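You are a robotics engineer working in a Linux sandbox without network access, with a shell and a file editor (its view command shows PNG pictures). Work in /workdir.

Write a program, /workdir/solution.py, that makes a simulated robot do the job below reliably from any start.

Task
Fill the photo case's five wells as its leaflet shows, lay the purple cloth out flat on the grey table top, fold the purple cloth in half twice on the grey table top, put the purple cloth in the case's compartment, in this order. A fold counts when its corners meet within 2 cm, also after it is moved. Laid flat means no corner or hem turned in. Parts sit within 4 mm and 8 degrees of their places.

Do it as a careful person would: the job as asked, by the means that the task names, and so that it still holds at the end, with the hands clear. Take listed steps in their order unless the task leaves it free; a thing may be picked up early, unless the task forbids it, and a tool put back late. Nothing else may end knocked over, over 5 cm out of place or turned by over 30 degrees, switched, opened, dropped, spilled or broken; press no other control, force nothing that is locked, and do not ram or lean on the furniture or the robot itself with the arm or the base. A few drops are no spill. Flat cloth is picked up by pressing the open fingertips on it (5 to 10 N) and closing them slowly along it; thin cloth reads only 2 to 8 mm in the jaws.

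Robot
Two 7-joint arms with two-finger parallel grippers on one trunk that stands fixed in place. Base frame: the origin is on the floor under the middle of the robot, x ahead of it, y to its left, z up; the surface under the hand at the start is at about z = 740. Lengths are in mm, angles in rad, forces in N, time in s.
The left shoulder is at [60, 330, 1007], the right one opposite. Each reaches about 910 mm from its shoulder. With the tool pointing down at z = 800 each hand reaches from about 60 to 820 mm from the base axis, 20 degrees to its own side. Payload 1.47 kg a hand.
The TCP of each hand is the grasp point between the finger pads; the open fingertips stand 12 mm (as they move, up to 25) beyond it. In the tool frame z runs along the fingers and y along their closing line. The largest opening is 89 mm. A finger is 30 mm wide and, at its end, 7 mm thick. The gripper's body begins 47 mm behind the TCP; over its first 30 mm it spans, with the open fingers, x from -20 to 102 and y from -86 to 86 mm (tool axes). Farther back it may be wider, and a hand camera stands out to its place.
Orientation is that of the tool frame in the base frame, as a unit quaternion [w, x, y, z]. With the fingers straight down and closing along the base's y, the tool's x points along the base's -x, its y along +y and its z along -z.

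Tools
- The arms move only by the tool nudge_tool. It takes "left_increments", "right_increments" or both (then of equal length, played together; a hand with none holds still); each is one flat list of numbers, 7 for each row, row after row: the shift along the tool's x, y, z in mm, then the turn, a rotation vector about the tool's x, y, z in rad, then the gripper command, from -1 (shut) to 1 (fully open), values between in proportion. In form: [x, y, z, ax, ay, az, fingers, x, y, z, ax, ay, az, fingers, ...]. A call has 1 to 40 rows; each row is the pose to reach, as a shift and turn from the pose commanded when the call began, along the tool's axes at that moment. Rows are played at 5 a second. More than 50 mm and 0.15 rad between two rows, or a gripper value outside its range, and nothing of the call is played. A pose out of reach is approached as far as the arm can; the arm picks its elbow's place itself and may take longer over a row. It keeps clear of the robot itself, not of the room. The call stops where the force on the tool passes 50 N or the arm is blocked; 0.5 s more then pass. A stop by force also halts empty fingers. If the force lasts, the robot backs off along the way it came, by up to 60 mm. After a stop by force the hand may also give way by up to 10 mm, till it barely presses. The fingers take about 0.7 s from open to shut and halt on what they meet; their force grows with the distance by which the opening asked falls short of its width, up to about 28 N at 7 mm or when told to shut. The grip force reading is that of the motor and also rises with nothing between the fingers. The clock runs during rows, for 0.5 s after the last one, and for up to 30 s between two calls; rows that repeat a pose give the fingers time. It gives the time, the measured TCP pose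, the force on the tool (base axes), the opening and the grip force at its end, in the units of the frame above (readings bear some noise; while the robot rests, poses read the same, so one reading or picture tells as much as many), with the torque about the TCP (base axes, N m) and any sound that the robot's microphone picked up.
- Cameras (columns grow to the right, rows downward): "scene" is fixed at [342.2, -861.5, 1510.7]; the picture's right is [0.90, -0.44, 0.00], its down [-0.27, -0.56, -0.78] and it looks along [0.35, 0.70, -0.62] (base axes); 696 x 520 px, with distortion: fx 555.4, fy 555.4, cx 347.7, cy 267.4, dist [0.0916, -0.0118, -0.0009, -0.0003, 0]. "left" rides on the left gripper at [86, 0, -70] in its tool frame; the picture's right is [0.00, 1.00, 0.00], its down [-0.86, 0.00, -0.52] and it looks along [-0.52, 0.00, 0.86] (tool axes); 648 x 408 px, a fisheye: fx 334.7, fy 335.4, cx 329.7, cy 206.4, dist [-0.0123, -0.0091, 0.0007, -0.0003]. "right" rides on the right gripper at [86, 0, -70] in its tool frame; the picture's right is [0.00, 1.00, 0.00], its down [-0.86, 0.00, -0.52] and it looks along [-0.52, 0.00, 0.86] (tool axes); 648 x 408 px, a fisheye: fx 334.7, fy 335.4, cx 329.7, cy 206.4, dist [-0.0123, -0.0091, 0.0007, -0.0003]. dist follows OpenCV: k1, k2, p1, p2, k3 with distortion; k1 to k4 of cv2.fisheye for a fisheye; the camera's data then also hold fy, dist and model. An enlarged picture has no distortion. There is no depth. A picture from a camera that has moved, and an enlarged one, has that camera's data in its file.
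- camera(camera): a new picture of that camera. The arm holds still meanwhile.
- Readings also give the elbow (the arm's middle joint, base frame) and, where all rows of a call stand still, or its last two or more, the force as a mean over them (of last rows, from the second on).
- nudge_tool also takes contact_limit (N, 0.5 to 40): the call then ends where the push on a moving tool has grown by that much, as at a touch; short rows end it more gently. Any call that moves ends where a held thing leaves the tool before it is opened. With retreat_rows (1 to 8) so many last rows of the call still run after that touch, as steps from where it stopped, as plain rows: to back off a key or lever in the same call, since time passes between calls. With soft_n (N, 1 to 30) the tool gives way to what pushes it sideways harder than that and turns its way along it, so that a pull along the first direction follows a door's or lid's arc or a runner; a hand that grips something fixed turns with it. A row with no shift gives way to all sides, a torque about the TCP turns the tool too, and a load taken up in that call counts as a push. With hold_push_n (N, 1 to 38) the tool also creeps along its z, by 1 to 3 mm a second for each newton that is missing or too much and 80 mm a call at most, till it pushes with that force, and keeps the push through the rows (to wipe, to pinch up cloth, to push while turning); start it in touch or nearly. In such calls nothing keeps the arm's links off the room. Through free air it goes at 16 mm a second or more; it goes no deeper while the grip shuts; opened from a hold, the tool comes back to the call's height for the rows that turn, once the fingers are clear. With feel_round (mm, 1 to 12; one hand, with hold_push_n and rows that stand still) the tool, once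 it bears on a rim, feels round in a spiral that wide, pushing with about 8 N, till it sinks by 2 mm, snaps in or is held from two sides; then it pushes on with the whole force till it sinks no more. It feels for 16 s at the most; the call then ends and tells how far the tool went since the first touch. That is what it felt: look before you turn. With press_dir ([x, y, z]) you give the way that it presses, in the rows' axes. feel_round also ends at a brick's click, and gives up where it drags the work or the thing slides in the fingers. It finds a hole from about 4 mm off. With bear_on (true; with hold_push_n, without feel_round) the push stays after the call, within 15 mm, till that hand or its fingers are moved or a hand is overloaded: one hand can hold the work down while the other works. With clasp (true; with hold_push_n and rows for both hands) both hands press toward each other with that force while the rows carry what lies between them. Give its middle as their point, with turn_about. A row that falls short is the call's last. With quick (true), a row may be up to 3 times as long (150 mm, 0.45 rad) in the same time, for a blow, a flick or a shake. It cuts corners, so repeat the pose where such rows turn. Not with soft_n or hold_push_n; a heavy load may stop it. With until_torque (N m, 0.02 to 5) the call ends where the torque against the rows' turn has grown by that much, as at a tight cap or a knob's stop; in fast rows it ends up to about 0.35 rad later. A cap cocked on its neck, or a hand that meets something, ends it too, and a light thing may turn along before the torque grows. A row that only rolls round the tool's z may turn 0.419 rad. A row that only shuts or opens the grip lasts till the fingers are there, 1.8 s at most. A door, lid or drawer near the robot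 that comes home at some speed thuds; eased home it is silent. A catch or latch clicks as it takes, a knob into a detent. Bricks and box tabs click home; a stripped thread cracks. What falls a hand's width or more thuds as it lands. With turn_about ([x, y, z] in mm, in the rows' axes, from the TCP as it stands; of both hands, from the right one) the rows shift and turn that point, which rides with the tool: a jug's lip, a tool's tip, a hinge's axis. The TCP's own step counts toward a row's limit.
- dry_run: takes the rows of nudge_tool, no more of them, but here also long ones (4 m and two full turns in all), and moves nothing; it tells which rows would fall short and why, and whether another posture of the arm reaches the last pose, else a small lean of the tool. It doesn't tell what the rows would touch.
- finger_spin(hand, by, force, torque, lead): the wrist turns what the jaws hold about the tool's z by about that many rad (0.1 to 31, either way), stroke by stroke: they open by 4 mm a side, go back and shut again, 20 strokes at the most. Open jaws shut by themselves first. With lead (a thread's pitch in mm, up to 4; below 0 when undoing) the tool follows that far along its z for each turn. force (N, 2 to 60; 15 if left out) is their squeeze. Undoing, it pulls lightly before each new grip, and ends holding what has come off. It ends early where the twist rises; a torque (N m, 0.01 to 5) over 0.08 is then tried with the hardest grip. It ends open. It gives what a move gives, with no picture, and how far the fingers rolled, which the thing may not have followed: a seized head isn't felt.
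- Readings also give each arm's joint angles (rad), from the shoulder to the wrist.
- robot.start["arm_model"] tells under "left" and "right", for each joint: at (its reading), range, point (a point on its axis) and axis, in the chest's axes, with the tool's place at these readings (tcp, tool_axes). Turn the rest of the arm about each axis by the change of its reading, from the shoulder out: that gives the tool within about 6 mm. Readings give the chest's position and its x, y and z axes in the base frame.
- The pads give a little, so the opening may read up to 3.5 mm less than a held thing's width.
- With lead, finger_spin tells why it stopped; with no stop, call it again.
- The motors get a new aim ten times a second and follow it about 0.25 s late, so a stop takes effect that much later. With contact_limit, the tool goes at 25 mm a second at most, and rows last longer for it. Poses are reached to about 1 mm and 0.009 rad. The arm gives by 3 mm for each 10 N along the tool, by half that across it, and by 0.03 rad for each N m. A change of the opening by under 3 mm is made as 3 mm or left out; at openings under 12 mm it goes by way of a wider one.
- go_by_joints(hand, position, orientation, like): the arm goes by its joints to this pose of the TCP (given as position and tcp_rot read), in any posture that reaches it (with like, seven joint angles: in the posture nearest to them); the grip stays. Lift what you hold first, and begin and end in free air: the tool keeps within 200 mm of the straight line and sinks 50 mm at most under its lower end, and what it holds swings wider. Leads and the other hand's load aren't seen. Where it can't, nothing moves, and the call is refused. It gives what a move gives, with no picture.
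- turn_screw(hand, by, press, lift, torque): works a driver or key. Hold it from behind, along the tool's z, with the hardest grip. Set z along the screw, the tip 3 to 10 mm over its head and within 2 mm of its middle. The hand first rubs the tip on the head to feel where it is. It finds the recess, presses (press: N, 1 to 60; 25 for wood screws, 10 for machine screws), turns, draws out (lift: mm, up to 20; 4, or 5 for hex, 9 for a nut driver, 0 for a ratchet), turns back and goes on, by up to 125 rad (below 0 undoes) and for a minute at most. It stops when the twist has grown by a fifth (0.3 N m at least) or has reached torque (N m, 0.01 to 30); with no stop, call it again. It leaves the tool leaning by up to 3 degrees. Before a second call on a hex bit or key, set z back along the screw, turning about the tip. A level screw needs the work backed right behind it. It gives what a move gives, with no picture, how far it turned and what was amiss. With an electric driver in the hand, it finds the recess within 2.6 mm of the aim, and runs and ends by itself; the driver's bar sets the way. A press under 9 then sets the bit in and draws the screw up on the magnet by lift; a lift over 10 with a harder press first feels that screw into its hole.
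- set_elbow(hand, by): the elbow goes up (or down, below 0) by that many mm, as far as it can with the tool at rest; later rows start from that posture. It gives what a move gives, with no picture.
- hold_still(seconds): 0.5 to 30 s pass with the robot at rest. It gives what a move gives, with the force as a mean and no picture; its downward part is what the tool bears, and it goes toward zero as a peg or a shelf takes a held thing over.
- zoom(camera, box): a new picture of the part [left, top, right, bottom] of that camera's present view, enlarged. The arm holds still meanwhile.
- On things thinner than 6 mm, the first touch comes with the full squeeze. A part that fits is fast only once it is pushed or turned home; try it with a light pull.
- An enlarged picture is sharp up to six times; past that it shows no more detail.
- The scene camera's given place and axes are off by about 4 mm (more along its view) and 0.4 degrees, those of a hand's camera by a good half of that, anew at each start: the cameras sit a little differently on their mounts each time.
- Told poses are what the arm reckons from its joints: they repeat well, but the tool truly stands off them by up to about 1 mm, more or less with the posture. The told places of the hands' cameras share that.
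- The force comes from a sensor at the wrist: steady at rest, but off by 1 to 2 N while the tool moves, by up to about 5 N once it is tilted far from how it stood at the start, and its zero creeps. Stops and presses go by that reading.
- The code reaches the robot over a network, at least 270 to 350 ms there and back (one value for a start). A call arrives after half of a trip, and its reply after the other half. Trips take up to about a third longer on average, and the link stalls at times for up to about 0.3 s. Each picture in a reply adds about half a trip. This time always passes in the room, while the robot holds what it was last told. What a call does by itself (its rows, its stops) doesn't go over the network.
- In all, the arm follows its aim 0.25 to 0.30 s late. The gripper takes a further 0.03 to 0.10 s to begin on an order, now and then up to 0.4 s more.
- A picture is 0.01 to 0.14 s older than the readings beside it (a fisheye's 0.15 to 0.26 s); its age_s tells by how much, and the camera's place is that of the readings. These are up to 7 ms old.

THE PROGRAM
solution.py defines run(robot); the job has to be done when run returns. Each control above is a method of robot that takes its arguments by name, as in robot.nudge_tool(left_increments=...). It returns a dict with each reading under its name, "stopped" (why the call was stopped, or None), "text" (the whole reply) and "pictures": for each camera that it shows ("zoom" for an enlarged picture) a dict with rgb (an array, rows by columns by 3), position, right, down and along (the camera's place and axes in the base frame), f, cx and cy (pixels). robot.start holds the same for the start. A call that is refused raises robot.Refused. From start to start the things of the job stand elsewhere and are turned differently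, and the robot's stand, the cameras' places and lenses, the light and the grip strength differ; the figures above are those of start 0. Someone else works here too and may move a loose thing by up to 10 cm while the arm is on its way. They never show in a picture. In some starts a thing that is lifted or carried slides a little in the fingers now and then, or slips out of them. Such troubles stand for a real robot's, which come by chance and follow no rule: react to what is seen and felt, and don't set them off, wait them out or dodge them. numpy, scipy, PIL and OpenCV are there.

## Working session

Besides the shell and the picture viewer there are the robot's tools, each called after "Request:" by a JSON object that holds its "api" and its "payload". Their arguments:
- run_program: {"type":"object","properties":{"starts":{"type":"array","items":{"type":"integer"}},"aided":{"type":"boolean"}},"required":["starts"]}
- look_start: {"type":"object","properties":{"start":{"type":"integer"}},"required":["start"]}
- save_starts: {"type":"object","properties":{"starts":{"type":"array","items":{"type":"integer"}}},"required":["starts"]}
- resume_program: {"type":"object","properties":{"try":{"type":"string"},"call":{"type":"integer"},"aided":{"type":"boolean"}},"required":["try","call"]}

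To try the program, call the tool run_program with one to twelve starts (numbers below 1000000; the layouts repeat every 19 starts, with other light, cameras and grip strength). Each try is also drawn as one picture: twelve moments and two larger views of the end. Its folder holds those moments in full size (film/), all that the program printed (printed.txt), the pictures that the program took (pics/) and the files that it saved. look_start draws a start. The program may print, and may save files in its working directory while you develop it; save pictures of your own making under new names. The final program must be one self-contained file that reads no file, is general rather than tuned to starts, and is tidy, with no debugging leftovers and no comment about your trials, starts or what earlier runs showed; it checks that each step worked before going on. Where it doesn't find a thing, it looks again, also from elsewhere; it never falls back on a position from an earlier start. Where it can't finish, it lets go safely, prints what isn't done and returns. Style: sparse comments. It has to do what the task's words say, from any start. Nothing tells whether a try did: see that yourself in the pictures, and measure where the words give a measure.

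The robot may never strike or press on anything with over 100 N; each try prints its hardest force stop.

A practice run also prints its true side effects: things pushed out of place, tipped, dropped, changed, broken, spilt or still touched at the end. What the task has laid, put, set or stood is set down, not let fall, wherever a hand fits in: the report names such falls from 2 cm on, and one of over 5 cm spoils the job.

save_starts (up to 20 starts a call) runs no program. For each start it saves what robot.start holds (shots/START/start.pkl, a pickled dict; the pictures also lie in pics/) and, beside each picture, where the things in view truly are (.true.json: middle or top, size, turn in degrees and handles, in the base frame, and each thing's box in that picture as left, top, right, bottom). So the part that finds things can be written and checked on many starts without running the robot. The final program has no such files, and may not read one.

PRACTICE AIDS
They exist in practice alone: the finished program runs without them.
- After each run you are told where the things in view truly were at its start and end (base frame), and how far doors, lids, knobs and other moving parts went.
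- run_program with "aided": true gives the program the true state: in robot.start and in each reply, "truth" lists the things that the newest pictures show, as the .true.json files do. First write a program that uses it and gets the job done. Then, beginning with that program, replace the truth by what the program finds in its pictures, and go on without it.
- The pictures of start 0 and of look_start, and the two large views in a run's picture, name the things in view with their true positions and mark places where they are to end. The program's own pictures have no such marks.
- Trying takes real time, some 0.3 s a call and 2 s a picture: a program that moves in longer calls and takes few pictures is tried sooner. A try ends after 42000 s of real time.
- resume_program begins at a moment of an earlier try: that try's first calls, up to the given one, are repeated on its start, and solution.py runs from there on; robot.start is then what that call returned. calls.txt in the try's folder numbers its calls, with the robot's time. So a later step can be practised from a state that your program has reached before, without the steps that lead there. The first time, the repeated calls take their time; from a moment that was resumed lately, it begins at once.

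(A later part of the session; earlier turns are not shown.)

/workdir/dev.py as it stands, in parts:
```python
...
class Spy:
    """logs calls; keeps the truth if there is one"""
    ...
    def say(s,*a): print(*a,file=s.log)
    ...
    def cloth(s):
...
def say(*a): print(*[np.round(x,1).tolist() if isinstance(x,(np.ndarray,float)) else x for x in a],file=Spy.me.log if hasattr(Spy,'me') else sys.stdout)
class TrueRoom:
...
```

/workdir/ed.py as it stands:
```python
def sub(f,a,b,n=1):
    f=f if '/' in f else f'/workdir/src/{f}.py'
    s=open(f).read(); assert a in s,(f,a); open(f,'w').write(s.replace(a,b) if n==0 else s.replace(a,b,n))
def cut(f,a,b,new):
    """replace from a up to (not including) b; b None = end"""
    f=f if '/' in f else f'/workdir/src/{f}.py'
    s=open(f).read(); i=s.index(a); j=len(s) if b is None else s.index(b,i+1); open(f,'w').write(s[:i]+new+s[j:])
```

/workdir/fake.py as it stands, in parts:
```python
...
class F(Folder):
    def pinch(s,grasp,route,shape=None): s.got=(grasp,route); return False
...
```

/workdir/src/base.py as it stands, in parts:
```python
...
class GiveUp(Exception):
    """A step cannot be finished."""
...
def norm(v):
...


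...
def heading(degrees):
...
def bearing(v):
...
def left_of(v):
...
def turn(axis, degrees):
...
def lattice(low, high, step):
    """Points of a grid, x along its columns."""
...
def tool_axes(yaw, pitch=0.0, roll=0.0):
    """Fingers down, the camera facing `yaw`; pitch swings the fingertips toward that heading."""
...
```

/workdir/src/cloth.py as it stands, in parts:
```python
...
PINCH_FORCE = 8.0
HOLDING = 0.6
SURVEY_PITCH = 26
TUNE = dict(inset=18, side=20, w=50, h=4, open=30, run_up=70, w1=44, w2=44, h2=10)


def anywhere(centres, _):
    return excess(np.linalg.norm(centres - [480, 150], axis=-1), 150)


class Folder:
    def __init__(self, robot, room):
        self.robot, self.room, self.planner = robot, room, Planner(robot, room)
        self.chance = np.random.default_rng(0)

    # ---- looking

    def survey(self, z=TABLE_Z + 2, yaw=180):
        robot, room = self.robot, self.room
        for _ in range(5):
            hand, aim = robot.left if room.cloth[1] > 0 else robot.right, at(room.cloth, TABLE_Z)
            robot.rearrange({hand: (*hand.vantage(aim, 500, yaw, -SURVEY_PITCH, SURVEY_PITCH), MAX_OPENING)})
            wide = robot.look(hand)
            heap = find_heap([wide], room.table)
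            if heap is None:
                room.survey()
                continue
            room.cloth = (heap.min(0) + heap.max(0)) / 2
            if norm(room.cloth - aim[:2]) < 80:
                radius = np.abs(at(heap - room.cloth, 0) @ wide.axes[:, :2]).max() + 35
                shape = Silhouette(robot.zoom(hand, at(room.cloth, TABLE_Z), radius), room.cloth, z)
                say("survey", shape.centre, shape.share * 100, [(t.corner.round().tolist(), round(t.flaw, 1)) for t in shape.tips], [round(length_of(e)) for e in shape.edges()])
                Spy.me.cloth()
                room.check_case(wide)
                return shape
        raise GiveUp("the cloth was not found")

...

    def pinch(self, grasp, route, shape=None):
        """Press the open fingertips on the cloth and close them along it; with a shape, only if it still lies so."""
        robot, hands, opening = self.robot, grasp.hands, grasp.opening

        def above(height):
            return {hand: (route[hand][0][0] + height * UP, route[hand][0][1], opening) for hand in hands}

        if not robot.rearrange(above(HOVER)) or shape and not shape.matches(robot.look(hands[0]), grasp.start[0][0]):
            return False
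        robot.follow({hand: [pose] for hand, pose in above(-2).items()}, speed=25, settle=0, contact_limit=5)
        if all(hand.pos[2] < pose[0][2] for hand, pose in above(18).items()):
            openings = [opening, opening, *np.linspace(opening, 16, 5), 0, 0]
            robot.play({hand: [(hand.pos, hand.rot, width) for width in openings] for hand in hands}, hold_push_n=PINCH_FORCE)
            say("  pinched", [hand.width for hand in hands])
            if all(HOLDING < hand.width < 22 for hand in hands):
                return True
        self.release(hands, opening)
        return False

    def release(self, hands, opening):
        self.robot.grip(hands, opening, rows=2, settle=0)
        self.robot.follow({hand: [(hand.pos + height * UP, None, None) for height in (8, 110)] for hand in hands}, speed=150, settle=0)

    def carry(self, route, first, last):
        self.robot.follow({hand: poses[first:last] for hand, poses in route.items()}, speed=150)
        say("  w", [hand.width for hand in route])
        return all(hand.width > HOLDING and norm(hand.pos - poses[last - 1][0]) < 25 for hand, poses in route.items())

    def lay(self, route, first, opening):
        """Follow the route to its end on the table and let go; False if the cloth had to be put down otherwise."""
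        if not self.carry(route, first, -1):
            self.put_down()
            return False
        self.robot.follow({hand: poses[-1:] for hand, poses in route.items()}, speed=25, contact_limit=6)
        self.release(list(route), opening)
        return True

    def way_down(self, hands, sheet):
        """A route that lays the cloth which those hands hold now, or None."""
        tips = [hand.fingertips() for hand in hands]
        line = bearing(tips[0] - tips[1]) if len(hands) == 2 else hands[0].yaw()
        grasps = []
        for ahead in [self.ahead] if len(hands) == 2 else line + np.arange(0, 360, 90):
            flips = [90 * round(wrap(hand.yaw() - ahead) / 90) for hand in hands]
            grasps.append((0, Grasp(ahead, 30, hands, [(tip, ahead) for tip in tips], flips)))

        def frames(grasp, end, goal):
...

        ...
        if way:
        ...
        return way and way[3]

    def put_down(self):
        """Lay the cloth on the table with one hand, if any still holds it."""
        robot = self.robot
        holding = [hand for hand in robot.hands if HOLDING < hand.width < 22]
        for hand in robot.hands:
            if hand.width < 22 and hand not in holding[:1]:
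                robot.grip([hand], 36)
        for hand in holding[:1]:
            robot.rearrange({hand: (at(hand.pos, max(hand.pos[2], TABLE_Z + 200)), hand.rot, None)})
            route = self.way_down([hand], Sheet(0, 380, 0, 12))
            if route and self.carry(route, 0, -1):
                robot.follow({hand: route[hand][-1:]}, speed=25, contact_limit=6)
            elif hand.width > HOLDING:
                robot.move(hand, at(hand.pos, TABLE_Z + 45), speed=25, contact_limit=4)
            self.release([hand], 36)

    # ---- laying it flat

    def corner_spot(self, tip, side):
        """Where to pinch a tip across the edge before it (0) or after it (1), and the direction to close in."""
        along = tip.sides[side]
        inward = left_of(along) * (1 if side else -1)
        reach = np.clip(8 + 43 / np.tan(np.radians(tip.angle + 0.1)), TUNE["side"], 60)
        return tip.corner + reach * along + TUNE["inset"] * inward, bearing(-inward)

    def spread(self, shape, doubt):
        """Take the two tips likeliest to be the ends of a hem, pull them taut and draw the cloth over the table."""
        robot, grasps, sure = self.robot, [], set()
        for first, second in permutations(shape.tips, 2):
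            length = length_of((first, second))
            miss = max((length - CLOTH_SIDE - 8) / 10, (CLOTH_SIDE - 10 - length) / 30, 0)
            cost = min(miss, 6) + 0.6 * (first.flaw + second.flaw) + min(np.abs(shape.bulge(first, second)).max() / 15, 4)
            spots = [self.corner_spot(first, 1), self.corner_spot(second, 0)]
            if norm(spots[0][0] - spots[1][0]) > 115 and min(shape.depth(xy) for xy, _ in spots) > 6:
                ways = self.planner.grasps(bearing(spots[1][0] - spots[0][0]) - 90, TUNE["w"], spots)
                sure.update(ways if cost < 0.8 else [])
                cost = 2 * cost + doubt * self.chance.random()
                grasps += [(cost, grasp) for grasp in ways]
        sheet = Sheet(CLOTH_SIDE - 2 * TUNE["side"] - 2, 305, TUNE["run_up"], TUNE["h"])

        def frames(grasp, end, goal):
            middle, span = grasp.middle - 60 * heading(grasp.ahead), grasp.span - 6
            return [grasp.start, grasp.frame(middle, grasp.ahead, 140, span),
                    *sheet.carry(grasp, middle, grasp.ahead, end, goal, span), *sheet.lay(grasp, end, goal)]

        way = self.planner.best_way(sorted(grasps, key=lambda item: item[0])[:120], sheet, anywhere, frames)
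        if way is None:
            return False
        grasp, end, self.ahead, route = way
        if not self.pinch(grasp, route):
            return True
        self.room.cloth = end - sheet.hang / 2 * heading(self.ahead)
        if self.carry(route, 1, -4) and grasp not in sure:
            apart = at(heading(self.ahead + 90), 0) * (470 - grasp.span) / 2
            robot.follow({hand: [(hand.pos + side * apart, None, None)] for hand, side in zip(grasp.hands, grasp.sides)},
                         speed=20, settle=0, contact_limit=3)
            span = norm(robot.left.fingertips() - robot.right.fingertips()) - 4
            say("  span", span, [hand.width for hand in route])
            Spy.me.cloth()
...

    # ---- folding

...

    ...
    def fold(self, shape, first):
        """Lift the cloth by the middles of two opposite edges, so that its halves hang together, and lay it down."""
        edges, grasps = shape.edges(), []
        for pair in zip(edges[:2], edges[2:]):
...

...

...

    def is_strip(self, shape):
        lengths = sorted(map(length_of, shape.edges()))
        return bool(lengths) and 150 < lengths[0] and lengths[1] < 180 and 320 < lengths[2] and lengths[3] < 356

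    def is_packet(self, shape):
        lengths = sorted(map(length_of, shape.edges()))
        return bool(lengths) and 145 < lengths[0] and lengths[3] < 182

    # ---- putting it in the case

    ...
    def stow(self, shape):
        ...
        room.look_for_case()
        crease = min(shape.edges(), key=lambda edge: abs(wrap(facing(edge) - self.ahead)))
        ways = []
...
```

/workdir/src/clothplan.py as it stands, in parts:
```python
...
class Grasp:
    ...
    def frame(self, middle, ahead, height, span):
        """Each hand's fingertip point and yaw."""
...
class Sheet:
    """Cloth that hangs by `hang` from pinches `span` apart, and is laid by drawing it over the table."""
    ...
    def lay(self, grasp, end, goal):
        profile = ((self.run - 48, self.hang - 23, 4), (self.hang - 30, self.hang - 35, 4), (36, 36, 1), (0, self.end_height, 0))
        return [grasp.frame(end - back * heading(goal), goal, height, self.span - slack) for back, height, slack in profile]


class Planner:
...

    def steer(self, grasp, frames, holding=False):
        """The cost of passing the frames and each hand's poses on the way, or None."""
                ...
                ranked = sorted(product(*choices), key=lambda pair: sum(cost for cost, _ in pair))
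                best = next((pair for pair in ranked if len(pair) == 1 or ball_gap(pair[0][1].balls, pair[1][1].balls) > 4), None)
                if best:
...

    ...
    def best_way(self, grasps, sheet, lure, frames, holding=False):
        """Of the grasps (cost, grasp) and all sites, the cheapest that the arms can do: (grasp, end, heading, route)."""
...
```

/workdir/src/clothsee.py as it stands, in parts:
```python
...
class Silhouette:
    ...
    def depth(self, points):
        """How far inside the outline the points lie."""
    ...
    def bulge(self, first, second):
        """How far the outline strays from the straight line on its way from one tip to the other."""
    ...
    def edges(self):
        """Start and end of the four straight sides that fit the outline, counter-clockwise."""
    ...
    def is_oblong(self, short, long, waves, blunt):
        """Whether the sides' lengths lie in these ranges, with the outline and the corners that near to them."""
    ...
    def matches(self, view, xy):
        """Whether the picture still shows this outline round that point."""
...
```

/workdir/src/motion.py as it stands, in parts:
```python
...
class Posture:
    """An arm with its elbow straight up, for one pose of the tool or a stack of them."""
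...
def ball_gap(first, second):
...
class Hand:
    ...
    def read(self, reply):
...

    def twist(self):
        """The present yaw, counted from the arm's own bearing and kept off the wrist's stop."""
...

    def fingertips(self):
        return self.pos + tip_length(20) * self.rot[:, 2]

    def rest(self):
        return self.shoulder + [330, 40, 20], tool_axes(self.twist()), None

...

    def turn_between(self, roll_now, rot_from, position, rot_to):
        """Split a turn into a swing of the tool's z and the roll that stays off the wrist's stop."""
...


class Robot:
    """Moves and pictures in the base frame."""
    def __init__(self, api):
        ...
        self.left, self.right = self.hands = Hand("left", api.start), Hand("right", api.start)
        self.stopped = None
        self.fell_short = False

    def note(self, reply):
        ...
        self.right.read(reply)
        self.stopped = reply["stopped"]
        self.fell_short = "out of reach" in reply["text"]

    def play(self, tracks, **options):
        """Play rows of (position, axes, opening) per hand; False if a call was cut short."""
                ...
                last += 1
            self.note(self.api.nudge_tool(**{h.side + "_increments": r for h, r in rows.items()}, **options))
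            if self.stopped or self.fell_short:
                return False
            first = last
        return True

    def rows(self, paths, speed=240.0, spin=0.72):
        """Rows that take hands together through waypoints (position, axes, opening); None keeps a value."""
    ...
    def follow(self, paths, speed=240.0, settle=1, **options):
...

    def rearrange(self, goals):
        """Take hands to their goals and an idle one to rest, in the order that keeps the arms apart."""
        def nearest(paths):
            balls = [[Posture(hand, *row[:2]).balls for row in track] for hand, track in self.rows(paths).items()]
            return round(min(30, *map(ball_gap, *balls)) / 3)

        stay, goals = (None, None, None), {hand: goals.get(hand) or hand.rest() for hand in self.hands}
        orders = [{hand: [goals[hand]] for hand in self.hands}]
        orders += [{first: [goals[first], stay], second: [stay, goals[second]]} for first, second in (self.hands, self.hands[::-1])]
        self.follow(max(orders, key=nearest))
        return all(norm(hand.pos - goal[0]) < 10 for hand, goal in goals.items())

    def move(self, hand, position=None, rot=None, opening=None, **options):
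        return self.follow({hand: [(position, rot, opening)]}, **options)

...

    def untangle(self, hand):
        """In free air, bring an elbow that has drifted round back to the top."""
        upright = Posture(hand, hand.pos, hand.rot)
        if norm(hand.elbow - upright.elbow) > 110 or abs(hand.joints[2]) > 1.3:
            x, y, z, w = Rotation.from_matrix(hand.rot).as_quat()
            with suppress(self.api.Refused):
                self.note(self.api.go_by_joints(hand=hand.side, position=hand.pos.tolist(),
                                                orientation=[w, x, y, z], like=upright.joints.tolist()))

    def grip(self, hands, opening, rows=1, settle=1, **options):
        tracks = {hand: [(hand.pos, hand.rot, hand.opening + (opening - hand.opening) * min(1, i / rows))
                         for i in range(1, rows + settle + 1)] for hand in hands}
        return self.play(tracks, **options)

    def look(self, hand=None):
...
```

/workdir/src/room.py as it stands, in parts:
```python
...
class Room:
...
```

View /workdir/start0/pics/000_scene.png

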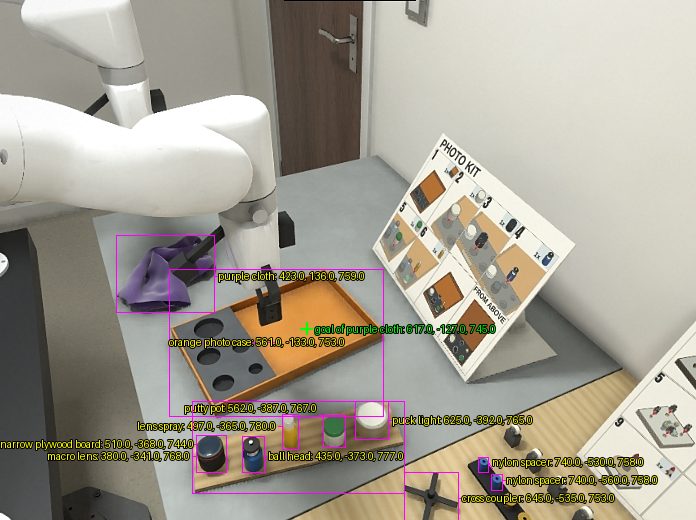

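```bash
cd /workdir && cat > /tmp/e1.py <<'EOF'
exec(open('/workdir/ed.py').read())
# motion
sub('motion','''        self.stopped = None
        self.fell_short = False
''','')
sub('motion','''        self.stopped = reply["stopped"]
        self.fell_short = "out of reach" in reply["text"]
''','''        return reply
''')
sub('motion','''            self.note(self.api.nudge_tool(**{h.side + "_increments": r for h, r in rows.items()}, **options))
            if self.stopped or self.fell_short:
                return False
''','''            reply = self.note(self.api.nudge_tool(**{hand.side + "_increments": rows[hand] for hand in rows}, **options))
            if reply["stopped"] or any(norm(hand.pos - track[last - 1][0]) > 8 for hand, track in tracks.items()):
                return False
''')
cut('motion','    def twist(self):','    def fingertips','''    def twist(self, pose=None):
        """The yaw of a pose or of the present one, counted from the arm's own bearing and kept off the wrist's stop."""
        position, rot, *_ = pose or (self.pos, self.rot)
        return np.clip((bearing(rot[:, 1]) - 90 - bearing(position - self.shoulder)) % 360, 60, 300)

''')
cut('motion','    def rest(self):','    def turn_between','''    def rest(self, pose=None):
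        return self.shoulder + [330, 40, 20], tool_axes(self.twist(pose)), None

    def vantage(self, target, distance, yaw, pitch=0, off=22):
        """A pose near that yaw in which the camera sees the target, `off` degrees from the fingers' line."""
        axis = at(left_of(self.shoulder - target), 0)
        ways = product((0, 15, -15, 30, -30, 45), range(-180, 180, 20))
        for lean, swerve in sorted(ways, key=lambda way: 3 * abs(way[0]) + abs(way[1])):
            rot = turn(axis, lean) @ tool_axes(yaw + swerve, pitch)
            posture = Posture(self, target - rot @ (CAMERA_IN_TOOL + distance * turn([0, 1, 0], -off)[:, 2]), rot)
            if posture.ease > 0 and norm(posture.wrist[:2]) > 190:
                return posture.position, rot
        raise GiveUp(f"the {self.side} hand cannot get a view of {np.round(target)}")

''')
cut('motion','    def rearrange(self, goals):','    def move(self','''    def rearrange(self, goals):
        """Take hands to their goals and an idle one to rest, in the order that keeps the arms apart."""
        def nearest(paths):
            balls = [[Posture(hand, *row[:2]).balls for row in track] for hand, track in self.rows(paths).items()]
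            return round(min(30, *map(ball_gap, *balls)) / 3)

        stay, goals = (None, None, None), {hand: goals.get(hand) or hand.rest() for hand in self.hands}
        orders = [{hand: [goals[hand]] for hand in self.hands}]
        orders += [{first: [goals[first], stay], second: [stay, goals[second]]} for first, second in (self.hands, self.hands[::-1])]
        orders += [{hand: [hand.rest(), hand.rest(goals[hand]), *path] for hand, path in order.items()} for order in orders]
        return self.follow(max(orders, key=nearest))

''')
cut('motion','    def untangle(self, hand):','    def grip(self','''    def untangle(self, hand):
        """In free air, bring an elbow that has drifted round back to the top."""
        upright = Posture(hand, hand.pos, hand.rot)
        x, y, z, w = Rotation.from_matrix(hand.rot).as_quat()
        with suppress(self.api.Refused):
            if norm(hand.elbow - upright.elbow) > 80:
                self.note(self.api.set_elbow(hand=hand.side, by=float(max(upright.elbow[2] - hand.elbow[2], 10))))
        with suppress(self.api.Refused):
            if norm(hand.elbow - upright.elbow) > 110 or abs(hand.joints[2]) > 1.0:
                self.note(self.api.go_by_joints(hand=hand.side, position=upright.position.tolist(),
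                                                orientation=[w, x, y, z], like=upright.joints.tolist()))

''')
EOF
python3 /tmp/e1.py; grep -n "stopped\|fell_short" src/*.py; grep -h "set_elbow\|go_by" runs/*/log.txt | cut -c1-420 | head -12; cat t3.py t7.py t8.py lay.py
```

```text
src/motion.py:149:            if reply["stopped"] or any(norm(hand.pos - track[last - 1][0]) > 8 for hand, track in tracks.items()):
exec(open('dev.py').read())
np.set_printoptions(precision=1,suppress=True,linewidth=200)
CAL={}
for d in sorted(glob.glob('runs/01[56]*')):
    V=views(d); L,R=V[:2]; T=V[-1].truth; t0=time.time()
    cr=colour_cast(R); cl=colour_cast(L)
    for v in V: v.cast=cl if v.side=='left' else cr
    tb=find_table(L,R); cs=find_case(R,tb); bd=find_board(R,tb)
    c=T['orange photo case']; b=T['narrow plywood board']
    n0=[int(l[1:].split(']')[0]) for l in open(d+'/log.txt').read().split('puck light')[0].split('\n') if l][-1]
    W=[v for v in V[5:] if v.n<=n0]
    wells=find_wells(W[0],cs); wells[:,2]=sorted([k.radius+1 for k in KINDS])[::-1]
    m,w=calibrate(W,wells); ct=Box(c['centre'],c['yaw']+90,336,216)
    R.remount(m); cs=find_case(R,tb)
    print(d[-2:],tb.centre-T['grey table top']['top'][:2],cs.centre-c['centre'][:2],round(wrap(cs.yaw-90-c['yaw']),1),bd.centre-b['centre'][:2],len(W),m,ct.local(w[:,:2]).mean(0),round(norm(w[0,:2]-w[4,:2]),2),round(time.time()-t0,1))
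    CAL[d]=(m,cr,tb,cs,bd,n0)
pickle.dump(CAL,open('v/cal.pkl','wb'))
exec(open('dev.py').read())
def surveys(pat):
    for d in sorted(glob.glob('runs/'+pat)):
        L=open(d+'/log.txt').read().split('\n'); casts={}
        for a,l in zip(L,L[1:]):
            if not l.startswith('survey'): continue
            n=int(a[1:a.index(']')]); v=load(f"{d}/pk/{n:03d}.pkl")
            if v.side not in casts: casts[v.side]=colour_cast(load(f"{d}/pk/{n-1:03d}.pkl"))
            v.cast=casts[v.side]; v.name=f"{d[5:8]}_{d.split('start')[-1]}:{n}"
            yield v,Silhouette(v,v.on_plane(v.size/2,742)[:2],742)
if __name__=='__main__':
    R=[]
    for v,s in surveys('029*'):
        C=np.array(v.truth['purple cloth']['own_corners'])[:,:2]
        for t in s.tips:
            g=lattice(t.xy-60,t.xy+60,1.5); light=ndimage.gaussian_filter(np.nan_to_num(v.tone(at(g,742))[...,2]),0.7)
            m=(s.depth(g)>6)&(np.linalg.norm(g-t.xy,axis=2)<60)
            gr=np.hypot(*np.gradient(light))[m]
            R.append([np.linalg.norm(C-t.xy,axis=1).min(),t.blunt,t.angle,t.flaw,100*gr.mean(),100*np.percentile(gr,90),s.share])
    R=np.array(R); np.save('v/tips.npy',R); R=R[R[:,6]<0.8]
    for lo,hi in ((0,8),(8,20),(20,45),(45,999)):
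        r=R[(R[:,0]>=lo)&(R[:,0]<hi)]; print(lo,hi,len(r)); print(np.percentile(r[:,1:6],(10,25,50,75,90),axis=0).T.round(1))
exec(open('t7.py').read().split("if __name")[0])
for v,s in surveys(sys.argv[1]):
    T=v.truth['purple cloth']; C=np.array(T['own_corners'])[:,:2]
    if s.share>0.85 or v.name in('029_1:74','029_13:46'):
        e=s.edges; ccw=s.depth(s.inside_middle(e[0],22))
        print(v.name,round(s.share,3),T['lies_open'],np.sort(np.linalg.norm(C-np.roll(C,1,0),axis=1)).round(),'cdepth',s.depth(C).max().round(),round(ccw),end=''); s.is_oblong((0,1),(0,1),0,0)
exec(open('dev.py').read())
def truth(n):
    T={}
    for c in ['scene','left','right']:
        for t in json.load(open(f'/workdir/shots/{n%19}/pics/000_{c}.true.json'))['things']: T[t['name']]=t
    return T
if __name__=='__main__':
    ims=[]
    for n in range(19):
        T=truth(n); im=np.full((300,340,3),255,np.uint8)
        P=lambda p:np.int32(np.stack([(560-np.array(p)[...,1])/3.8,(1100-np.array(p)[...,0])/3.8],-1))
        if n==0: print({k:{a:b for a,b in v.items() if a in('size','yaw','centre','top')} for k,v in T.items()})
        tb=Box(T['grey table top']['top'],0,797,920); c=T['orange photo case']; cs=Box(c['centre'],c['yaw']+90,336,216)
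        cv2.polylines(im,[P(tb.corners())],True,(0,0,0)); cv2.polylines(im,[P(cs.corners())],True,(0,128,255),2)
        for k,t in T.items():
            if 'compartment' in k: cv2.circle(im,tuple(P(t.get('centre') or t['top'])),10,(0,128,255),-1)
            elif k in [q.name for q in KINDS]: cv2.circle(im,tuple(P(t['centre'])),4,(255,0,0),-1)
            elif 'leaflet' in k: cv2.polylines(im,[P(Box(t['centre'],t['yaw'],*t['size'][:2]).corners())],True,(0,160,0))
            elif 'cloth' in k:
                for p in t['own_corners']: cv2.circle(im,tuple(P(p)),3,(200,0,160),-1)
        for s in (330,-330):
            cv2.circle(im,tuple(P([60,s])),5,(0,0,255),-1); cv2.circle(im,tuple(P([60,s])),int(706/3.8),(150,150,255),1); cv2.circle(im,tuple(P([60,s])),int(230/3.8),(150,150,255),1)
        cv2.putText(im,str(n),(3,15),0,.5,(0,0,255),1); ims.append(im)
    ims.append(ims[0]*0)
    cv2.imwrite('v/a.png',np.vstack([np.hstack(ims[i:i+5]) for i in range(0,20,5)]))
```

```bash
cd /workdir && python3 lay.py >/dev/null; grep -h "go_by" runs/*/log.txt | cut -c1-300 | head -3; grep -n "true\|pinched\|way\|PHASE\| w " runs/029_start13/log.txt | tail -14 | cut -c1-330;  grep -n "true\|pinched\|way\|PHASE\| w " runs/029_start1/log.txt | tail -12 | cut -c1-330
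```

```text
55:PHASE fold1
60:   true [[631, 298, 741], [304, 370, 741], [212, 44, 741], [542, -26, 741]] 0.97 748.0
62:  way 0.0 [('l', [464.0, 313.0], 74), ('r', [384.0, 30.0], -106)] -16 -> [560.0, 120.0] 345 [[0, 0, 0, 0, 0, 0, 0], [0, 0, 0, 0, 0, 0, 0]]
68:  pinched [2.0, 2.0]
70:  w [2.0, 2.0]
78:   true [[462, 331, 741], [454, 316, 741], [365, -14, 741], [373, 2, 741]] 0.51 756.0
79:PHASE fold2
80:  way 2.2 [('l', [551.0, 122.0], -195), ('r', [431.0, 155.0], -15)] -105 -> [455.0, 5.0] 285 [[10, 10, 10, 10, 10, 10, 10, 10], [10, 20, 10, 10, 10, 10, 10, 0]]
86:   true [[462, 331, 741], [454, 316, 741], [365, -14, 741], [373, 2, 741]] 0.51 756.0
87:PHASE stow False
98:  pinched [2.0]
100:  w [2.0]
108:   true [[640, -94, 752], [619, -98, 775], [419, -74, 760], [421, -79, 757]] 0.32 796.0
118:    say('PHASE stow',f.is_packet(s)); f.stow(s); s=f.survey(754)
76:   true [[585, 294, 745], [555, 304, 742], [511, -33, 741], [587, -40, 742]] 0.54 765.0
77:  way 2.5 [('l', [566.0, 278.0], 263), ('r', [531.0, -12.0], 265)] -187 -> [335.0, 105.0] 180 [[0, 0, 10, 10, 10, 0, 0], [0, 0, 20, 10, 10, 10, 0]]
82:  pinched [6.5, 1.9]
84:  w [1.9, 1.9]
86:  w [1.9, 1.9]
94:   true [[645, 274, 742], [305, 276, 741], [299, -64, 741], [634, -64, 742]] 0.98 749.0
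95:PHASE fold1
100:   true [[645, 274, 742], [305, 276, 741], [299, -64, 741], [634, -64, 742]] 0.98 749.0
102:  way 0.0 [('l', [476.0, 253.0], 89), ('r', [468.0, -43.0], 89)] -1 -> [650.0, 35.0] 0 [[0, 0, 0, 0, 0, 0, 0], [0, 0, 0, 0, 0, 0, 0]]
108:  pinched [1.9, 1.9]
110:  w [1.9, 1.9]
118:   true [[497, 212, 741], [495, 202, 742], [501, -142, 742], [500, -130, 741]] 0.51 757.0
```

View /workdir/v/a.png

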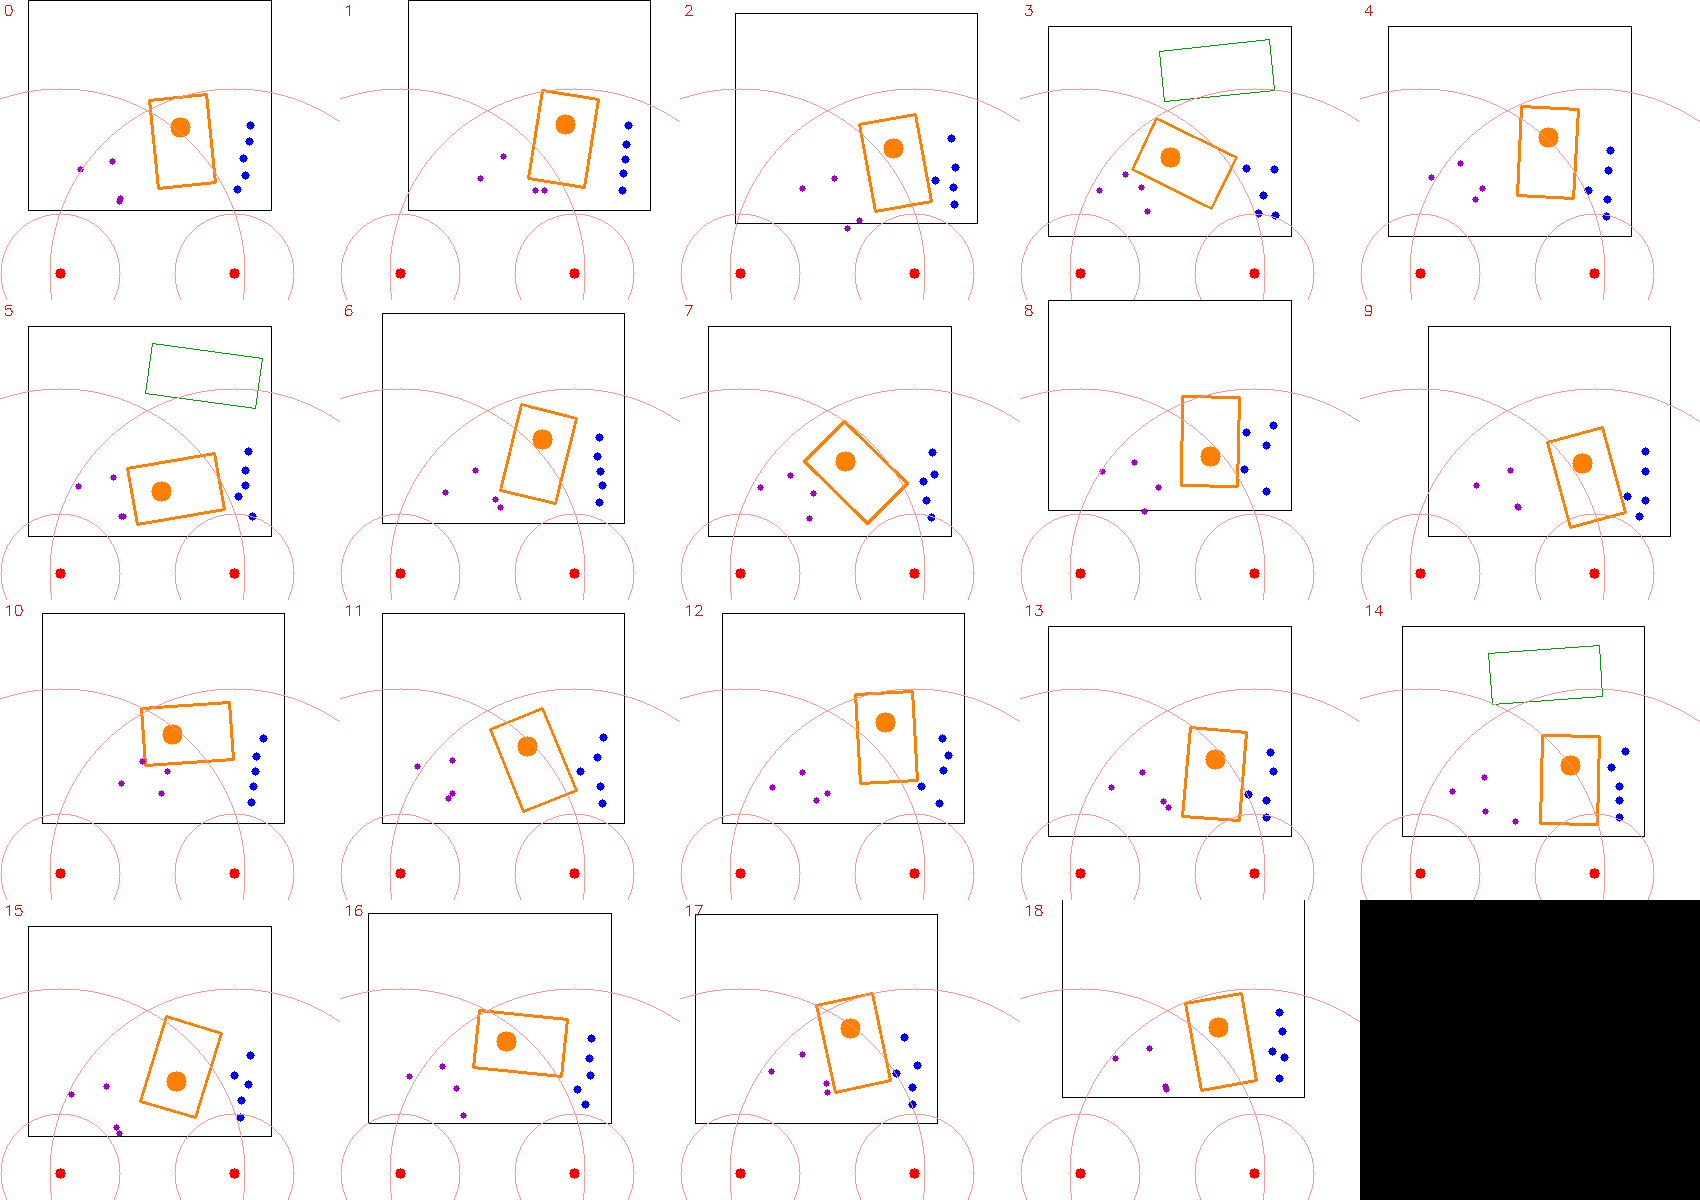

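```bash
cd /workdir && cat > /tmp/a.py <<'EOF'
import glob,re,numpy as np
for f in sorted(glob.glob('runs/*/log.txt')):
    last=None
    for l in open(f):
        m=re.match(r'\s+true (\[\[.*\]\]) ([\d.]+) ([\d.]+)',l)
        if m and m[1]!=last:
            last=m[1]; C=np.array(eval(m[1]),float); o=float(m[2])
            if o>0.9 and C[:,2].max()<750:
                s=np.linalg.norm(C-np.roll(C,-1,0),axis=1)
                print(f[5:-8],o,s.round(),np.linalg.norm(C[0]-C[2]).round(),np.linalg.norm(C[1]-C[3]).round(), 'ccw' if np.cross(C[1]-C[0],C[2]-C[1])[2]>0 else 'cw')
EOF
python3 /tmp/a.py; grep "true" runs/023_start8/log.txt | head -30
```

```text
029_start1 0.98 [340. 340. 335. 338.] 484.0 473.0 ccw
029_start10 0.92 [287. 316. 334. 337.] 463.0 436.0 cw
029_start10 0.98 [336. 343. 336. 339.] 487.0 471.0 cw
029_start13 0.97 [335. 339. 337. 336.] 490.0 462.0 ccw
029_start2 0.91 [325. 342. 335. 326.] 473.0 466.0 ccw
029_start5 0.92 [317. 320. 309. 314.] 470.0 419.0 cw
```

```bash
cd /workdir && cat > /tmp/e2.py <<'EOF'
exec(open('/workdir/ed.py').read())
# planner
cut('clothplan','        profile = ((self.run - 48','        return [grasp.frame(end - back','''        profile = ((self.run - 8, self.hang, 4), (0.67 * self.hang, 0.65 * self.hang, 4), (36, 36, 1), (0, self.end_height, 0))
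''')
sub('clothplan','''ball_gap(pair[0][1].balls, pair[1][1].balls) > 4), None)''','''self.apart(grasp, pair)), None)''')
sub('clothplan','''    def steer(self, grasp''','''    def apart(self, grasp, pair):
        """Whether two arms stay clear of each other in those postures and, near the table, on the way up from them."""
        for rise in (0, HOVER) if pair[0][1].position[2] < TABLE_Z + 60 else (0,):
            arms = [Posture(hand, posture.position + rise * UP, posture.rot).balls for hand, (_, posture) in zip(grasp.hands, pair)]
            if ball_gap(*arms) < 4:
                return False
        return True

    def steer(self, grasp''')
# cloth
cut('cloth','TUNE = dict','\n\n\ndef anywhere','TUNE = dict(w1=46, w2=48, h2=10, top=22, run=50)')
sub('cloth','''        self.chance = np.random.default_rng(0)
''','''        self.chance = np.random.default_rng(0)
        self.ahead = 0.0
        self.last_held = []
        self.done = 0
''')
sub('cloth','for e in shape.edges()])','for e in shape.edges])')
cut('cloth','    def pinch(self','    def way_down','''    def pinch(self, grasp, route, shape=None):
        """Press the open fingertips on the cloth and close them along it; with a shape, only if it still lies so."""
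        robot, hands, opening = self.robot, grasp.hands, grasp.opening

        def above(height, width):
            return {hand: [(route[hand][0][0] + height * UP, route[hand][0][1], width)] for hand in hands}

        for hand in hands:
            robot.untangle(hand)
        if not robot.rearrange({hand: path[0] for hand, path in above(HOVER, opening).items()}):
            return False
        if shape and not shape.matches(robot.look(hands[0]), grasp.start[0][0]):
            return False
        robot.follow(above(-2, opening), speed=25, settle=0, contact_limit=5)
        if all(hand.pos[2] < route[hand][0][0][2] + 18 for hand in hands):
            openings = [opening, opening, *np.linspace(opening, 16, 5), 0, 0]
            robot.play({hand: [(hand.pos, hand.rot, width) for width in openings] for hand in hands}, hold_push_n=PINCH_FORCE)
            say("  pinched", [hand.width for hand in hands])
            Spy.me.cloth()
            if all(map(holds_cloth, hands)) and robot.follow(above(18, None), speed=90, settle=0) and all(map(holds_cloth, hands)):
                return True
            robot.follow(above(5, None), speed=25, settle=0, contact_limit=5)
        self.release(hands, opening)
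        return False

    def release(self, hands, opening):
        self.last_held = [(hand.fingertips()[:2], hand.width > SINGLE_RIDGE) for hand in hands]
        self.robot.grip(hands, opening, rows=2, settle=0)
        self.robot.follow({hand: [(hand.pos + height * UP, None, None) for height in (8, HOVER)] for hand in hands}, speed=150, settle=0)

    def carry(self, route, first, last):
        arrived = self.robot.follow({hand: poses[first:last] for hand, poses in route.items()}, speed=150)
        say("  w", [hand.width for hand in route])
        Spy.me.cloth()
        return all(holds_cloth(hand) and (arrived or norm(hand.pos - poses[last - 1][0]) < 25) for hand, poses in route.items())

    def lay(self, route, first, opening):
        """Follow the route to its end on the table and let go."""
        if all(map(holds_cloth, route)) and self.carry(route, first, -1):
            self.robot.follow({hand: poses[-1:] for hand, poses in route.items()}, speed=25, contact_limit=6)
            self.release(list(route), opening)
        else:
            self.put_down()

''')
sub('cloth','HOLDING = 0.6\n','SINGLE_RIDGE = 3.0\n')
sub('cloth','def anywhere(','''def holds_cloth(hand):
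    return 0.6 < hand.width < 22


def anywhere(''')
cut('cloth','    def put_down(self','    # ---- laying it flat','''    def put_down(self):
        """Lay the cloth on the table with one hand, if any still holds it."""
        robot = self.robot
        hand, idle = sorted(robot.hands, key=holds_cloth, reverse=True)
        robot.grip([idle] if holds_cloth(hand) else robot.hands, 50)
        lift = [(at(hand.pos, max(hand.pos[2], TABLE_Z + 200)), None, None)]
        robot.follow({hand: 2 * lift, idle: [(at(idle.pos, max(idle.pos[2], TABLE_Z + 200)), None, None), idle.rest()]})
        if holds_cloth(hand):
            route = self.way_down([hand], Sheet(0, 380, 0, 12))
            if route and self.carry(route, 0, -1):
                robot.follow({hand: route[hand][-1:]}, speed=25, contact_limit=6)
            elif holds_cloth(hand):
                robot.move(hand, at(hand.pos, TABLE_Z + 45), speed=25, contact_limit=4)
            self.release([hand], 44)

''')
cut('cloth','    def corner_spot(self','    # ---- folding','''    def corner_spot(self, tip, side):
        """Where to pinch a tip across the edge before it (0) or after it (1), and the direction to close in."""
        along = tip.sides[side]
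        inward = left_of(along) * (1 if side else -1)
        reach = np.clip(8 + 43 / np.tan(np.radians(tip.angle + 0.1)), 20, 60)
        return tip.corner + reach * along + 18 * inward, bearing(-inward)

    def hem_doubt(self, shape, first, second):
        """Near 0 if the outline from one tip to the other looks like a whole hem."""
        length = norm(first.corner - second.corner)
        miss = max((length - CLOTH_SIDE - 8) / 10, (CLOTH_SIDE - 10 - length) / 30, 0)
        doubt = min(miss, 6) + 0.6 * (first.flaw + second.flaw) + min(shape.bulge(first, second) / 15, 4)
        again = [thick for tip in (first, second) for xy, thick in self.last_held if norm(tip.xy - xy) < 60]
        return doubt + (shape.share < 0.8) * (0.35 * len(again) + sum(again) + 1.7 * (len(again) > 1))

    def spread(self, shape, whim):
        """Take the two tips likeliest to be the ends of a hem, pull them taut and draw the cloth over the table."""
        robot, grasps, sure = self.robot, [], set()
        for first, second in permutations(shape.tips, 2):
            spots = [self.corner_spot(first, 1), self.corner_spot(second, 0)]
            if norm(spots[0][0] - spots[1][0]) > 115 and min(shape.depth(xy) for xy, _ in spots) > 6:
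                ways, doubt = self.planner.grasps(bearing(spots[1][0] - spots[0][0]) - 90, 50, spots), self.hem_doubt(shape, first, second)
                sure.update(ways if doubt < 0.8 and shape.share > 0.75 else [])
                cost = 2 * doubt + whim * self.chance.random()
                grasps += [(cost, grasp) for grasp in ways]
        sheet = Sheet(CLOTH_SIDE - 42, 305, 90, 22)

        def frames(grasp, end, goal):
            middle, span = grasp.middle - 60 * heading(grasp.ahead), grasp.span - 6
            return [grasp.start, grasp.frame(middle, grasp.ahead, 140, span),
                    *sheet.carry(grasp, middle, grasp.ahead, end, goal, span), *sheet.lay(grasp, end, goal)]

        way = self.planner.best_way(sorted(grasps, key=lambda item: item[0])[:120], sheet, anywhere, frames)
        if way is None:
            return False
        grasp, end, self.ahead, route = way
        if not self.pinch(grasp, route):
            return True
        self.room.cloth = end - sheet.hang / 2 * heading(self.ahead)
        if self.carry(route, 1, -4) and grasp not in sure:
            apart = at(heading(self.ahead + 90), 0) * (470 - grasp.span) / 2
            robot.follow({hand: [(hand.pos + side * apart, None, None)] for hand, side in zip(grasp.hands, grasp.sides)},
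                         speed=20, settle=0, contact_limit=3)
            span = norm(robot.left.fingertips() - robot.right.fingertips()) - 4
            say("  span", span, [hand.width for hand in route])
            Spy.me.cloth()
            if all(map(holds_cloth, route)):
                better = self.way_down(grasp.hands, Sheet(span, np.interp(span, (340, 430), (305, 235)), sheet.run_up, sheet.end_height))
                if better or span < sheet.span:
                    self.lay(better, 0, 50) if better else self.put_down()
                    return True
        self.lay(route, -4, 50)
        return True

    def draw_out(self, shape):
        """Take the cloth anywhere with one hand and lay it where there is room."""
        spots = lattice(shape.centre - 200, shape.centre + 200, 20).reshape(-1, 2)
        for xy in self.chance.permutation(spots[shape.depth(spots) > 25]):
            ahead = self.chance.uniform(0, 360)
            for grasp in self.planner.grasps(ahead, 44, [(xy, ahead)]):
                steered = self.planner.steer(grasp, [grasp.start, grasp.frame(xy, ahead, 300, 0)])
                if steered:
                    if self.pinch(grasp, steered[1]):
                        self.carry(steered[1], 1, 2)
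                        self.put_down()
                    return
        raise GiveUp("the cloth cannot be reached")

    def is_flat(self, shape):
        return shape.share > 0.965 and shape.is_oblong((326, 350), (326, 350), 7, 11) and self.room.case.gap(shape.outline).min() > -3

    def flatten(self, shape, rounds=24):
        best, stale = 0.0, 0
        for _ in range(rounds):
            best, stale = (shape.share, 0) if shape.share > best + 0.04 else (best, stale + 1)
            if stale >= 4 and shape.share < 0.7 or not self.spread(shape, 1.0 * stale):
                self.draw_out(shape)
                best = 0.0
            shape = self.survey()
            if self.is_flat(shape):
                return shape
        raise GiveUp("the cloth would not lie flat")

''')
sub('cloth','edges, grasps = shape.edges(), []','edges, grasps = shape.edges, []')
sub('cloth','min(shape.edges(), key','min(shape.edges, key')
cut('cloth','    def is_strip(self','    # ---- putting it','''    def is_strip(self, shape):
        return shape.is_oblong((150, 180), (320, 358), 10, 22)

    def is_packet(self, shape):
        return shape.is_oblong((145, 184), (145, 184), 10, 22)

''')
EOF
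python3 /tmp/e2.py && cat > solution.py <<'EOF'
exec(open('/workdir/exp.py').read())
import traceback
def run(api):
    x=Spy(api); b=Robot(x); room=Room(b); T=TrueRoom(x)
    room.table,room.case=T.table,T.case; room.check_case=lambda v:0
    room.cloth=x.cloth()[:,:2].mean(0); f=Folder(b,room)
    def lay(route,first,opening):
        hands=list(route)
        for h in (60,120,172,220):
            b.follow({k:[(at(k.pos,740+25+h),None,None)] for k in hands},speed=150); say('h',h); x.cloth()
        x.hold_still(seconds=2); x.cloth(); b.look()
        side=at(heading(f.ahead+90),0)
        b.follow({k:[(k.pos+s*side,None,None) for s in (15,-15,15,-15,0)] for k in hands},speed=150,settle=5); say('wiggled'); x.cloth()
        for d in (-6,6,3,3):
            b.follow({k:[(k.pos+d/2*side*np.sign(side@k.shoulder),None,None)] for k in hands},speed=150,settle=3); say('span',norm(b.left.pos-b.right.pos)); x.cloth()
        Folder.lay(f,route,first,opening)
    f.lay=lay
    try:
        s=f.survey(); f.fold(s,True); s=f.survey(745); f.is_strip(s)
    except Exception: say(traceback.format_exc())
EOF
python3 fake.py 13 6 2>&1 | cut -c1-220
```

```text
== layout 13 comp [ 493. -184.] -4
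  way 10.7 [('r', [342.0, 4.0], -160), ('l', [482.0, 55.0], -160)] -70 -> [620.0, 105.0] 330 [[0, 10, 10, 10, 10, 10, 10, 0], [10, 10, 10, 10, 10, 10, 10, 0]]
  way 0.2 [('r', [547.0, -25.0], -120), ('l', [696.0, 234.0], 60)] -30 -> [620.0, 105.0] 330 [[0, 0, 0, 0, 0, 0, 0], [0, 0, 0, 0, 0, 0, 0]]
  way 0.1 [('r', [416.0, 51.0], -120), ('l', [564.0, 309.0], -120)] -30 -> [560.0, 120.0] 345 [[0, 0, 0, 0, 0, 0, 0], [0, 0, 0, 0, 0, 0, 0]]
  way 2.8 [('l', [553.0, 122.0], -195), ('r', [432.0, 154.0], -15)] -105 -> [470.0, 5.0] 285 [[10, 10, 10, 10, 10, 10, 10, 10], [20, 20, 10, 10, 10, 10, 10, 0]]
  stow 0.2 right -75 [[471.0, 2.0, 763.0], [488.0, -69.0, 840.0], [498.0, -148.0, 831.0], [494.0, -226.0, 800.0]]
  31.5s
== layout 6 comp [ 568. -209.] -14
  way 11.3 [('r', [494.0, 2.0], 110), ('l', [450.0, 123.0], -70)] 20 -> [680.0, 85.0] 345 [[0, 0, 0, 10, 10, 10, 10, 0], [0, 0, 0, 0, 0, 0, 0, 0]]
  way 0.1 [('r', [643.0, -60.0], -105), ('l', [720.0, 229.0], -105)] -15 -> [650.0, 120.0] 345 [[0, 0, 0, 0, 0, 0, 0], [0, 0, 0, 0, 0, 0, 0]]
  way 0.2 [('r', [467.0, 15.0], 75), ('l', [544.0, 302.0], 75)] -15 -> [560.0, 150.0] 0 [[0, 0, 0, 0, 0, 0, 0], [0, 0, 0, 0, 0, 0, 0]]
  way 2.2 [('r', [428.0, 150.0], 360), ('l', [552.0, 150.0], 180)] 270 -> [515.0, 10.0] 285 [[10, 10, 10, 10, 10, 10, 0], [10, 10, 10, 10, 10, 10, 10]]
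  stow 5.1 right -75 [[516.0, 7.0, 763.0], [596.0, -100.0, 937.0], [560.0, -240.0, 801.0]]
  24.9s
```

Request:
{"api": "resume_program", "payload": {"try": "029_start13", "call": 32, "aided": true}}

```text
start 13: the program ran to its end; ended at 148 s after 26 calls; force stops 0; side effects: none; picture: runs/030_start13/film.png
truly, at the start (base frame, mm): orange photo case middle [437.0, -180.0, 753.0], turned -95.0 degrees; puck light middle [522.0, -393.0, 765.0], turned -111.0 degrees; macro lens middle [273.0, -375.0, 768.0], turned -90.0 degrees; ball head middle [337.0, -375.0, 777.0], turned -90.0 degrees; putty pot middle [448.0, -403.0, 767.0], turned -139.0 degrees; lens spray middle [362.0, -307.0, 762.0], turned -140.0 degrees; purple cloth middle [389.0, 92.0, 757.0], its own corners [[389.0, 211.0, 741.0], [443.0, 95.0, 741.0], [311.0, -6.0, 789.0], [334.0, 15.0, 753.0]], 22% lying open; grey table top top [599.0, -10.0, 740.0], turned 90.0 degrees; case's compartment top [493.0, -184.0, 745.0], turned -95.0 degrees; narrow plywood board middle [405.0, -375.0, 744.0], turned -90.0 degrees
truly, at the end (base frame, mm): orange photo case middle [437.0, -180.0, 753.0], turned -95.0 degrees; puck light middle [522.0, -393.0, 765.0], turned -111.0 degrees; macro lens middle [273.0, -375.0, 768.0], turned -90.0 degrees; ball head middle [337.0, -375.0, 777.0], turned -90.0 degrees; putty pot middle [448.0, -403.0, 767.0], turned -139.0 degrees; lens spray middle [362.0, -307.0, 762.0], turned -140.0 degrees; purple cloth middle [484.0, 133.0, 742.0], its own corners [[564.0, 312.0, 741.0], [561.0, 297.0, 741.0], [561.0, -46.0, 742.0], [563.0, -29.0, 742.0]], 50% lying open; grey table top top [599.0, -10.0, 740.0], turned 90.0 degrees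; case's compartment top [493.0, -184.0, 745.0], turned -95.0 degrees; narrow plywood board middle [405.0, -375.0, 744.0], turned -90.0 degrees; cross coupler middle [545.0, -535.0, 753.0], turned -45.0 degrees; nylon spacer middle [640.0, -530.0, 758.0], turned -90.0 degrees
```

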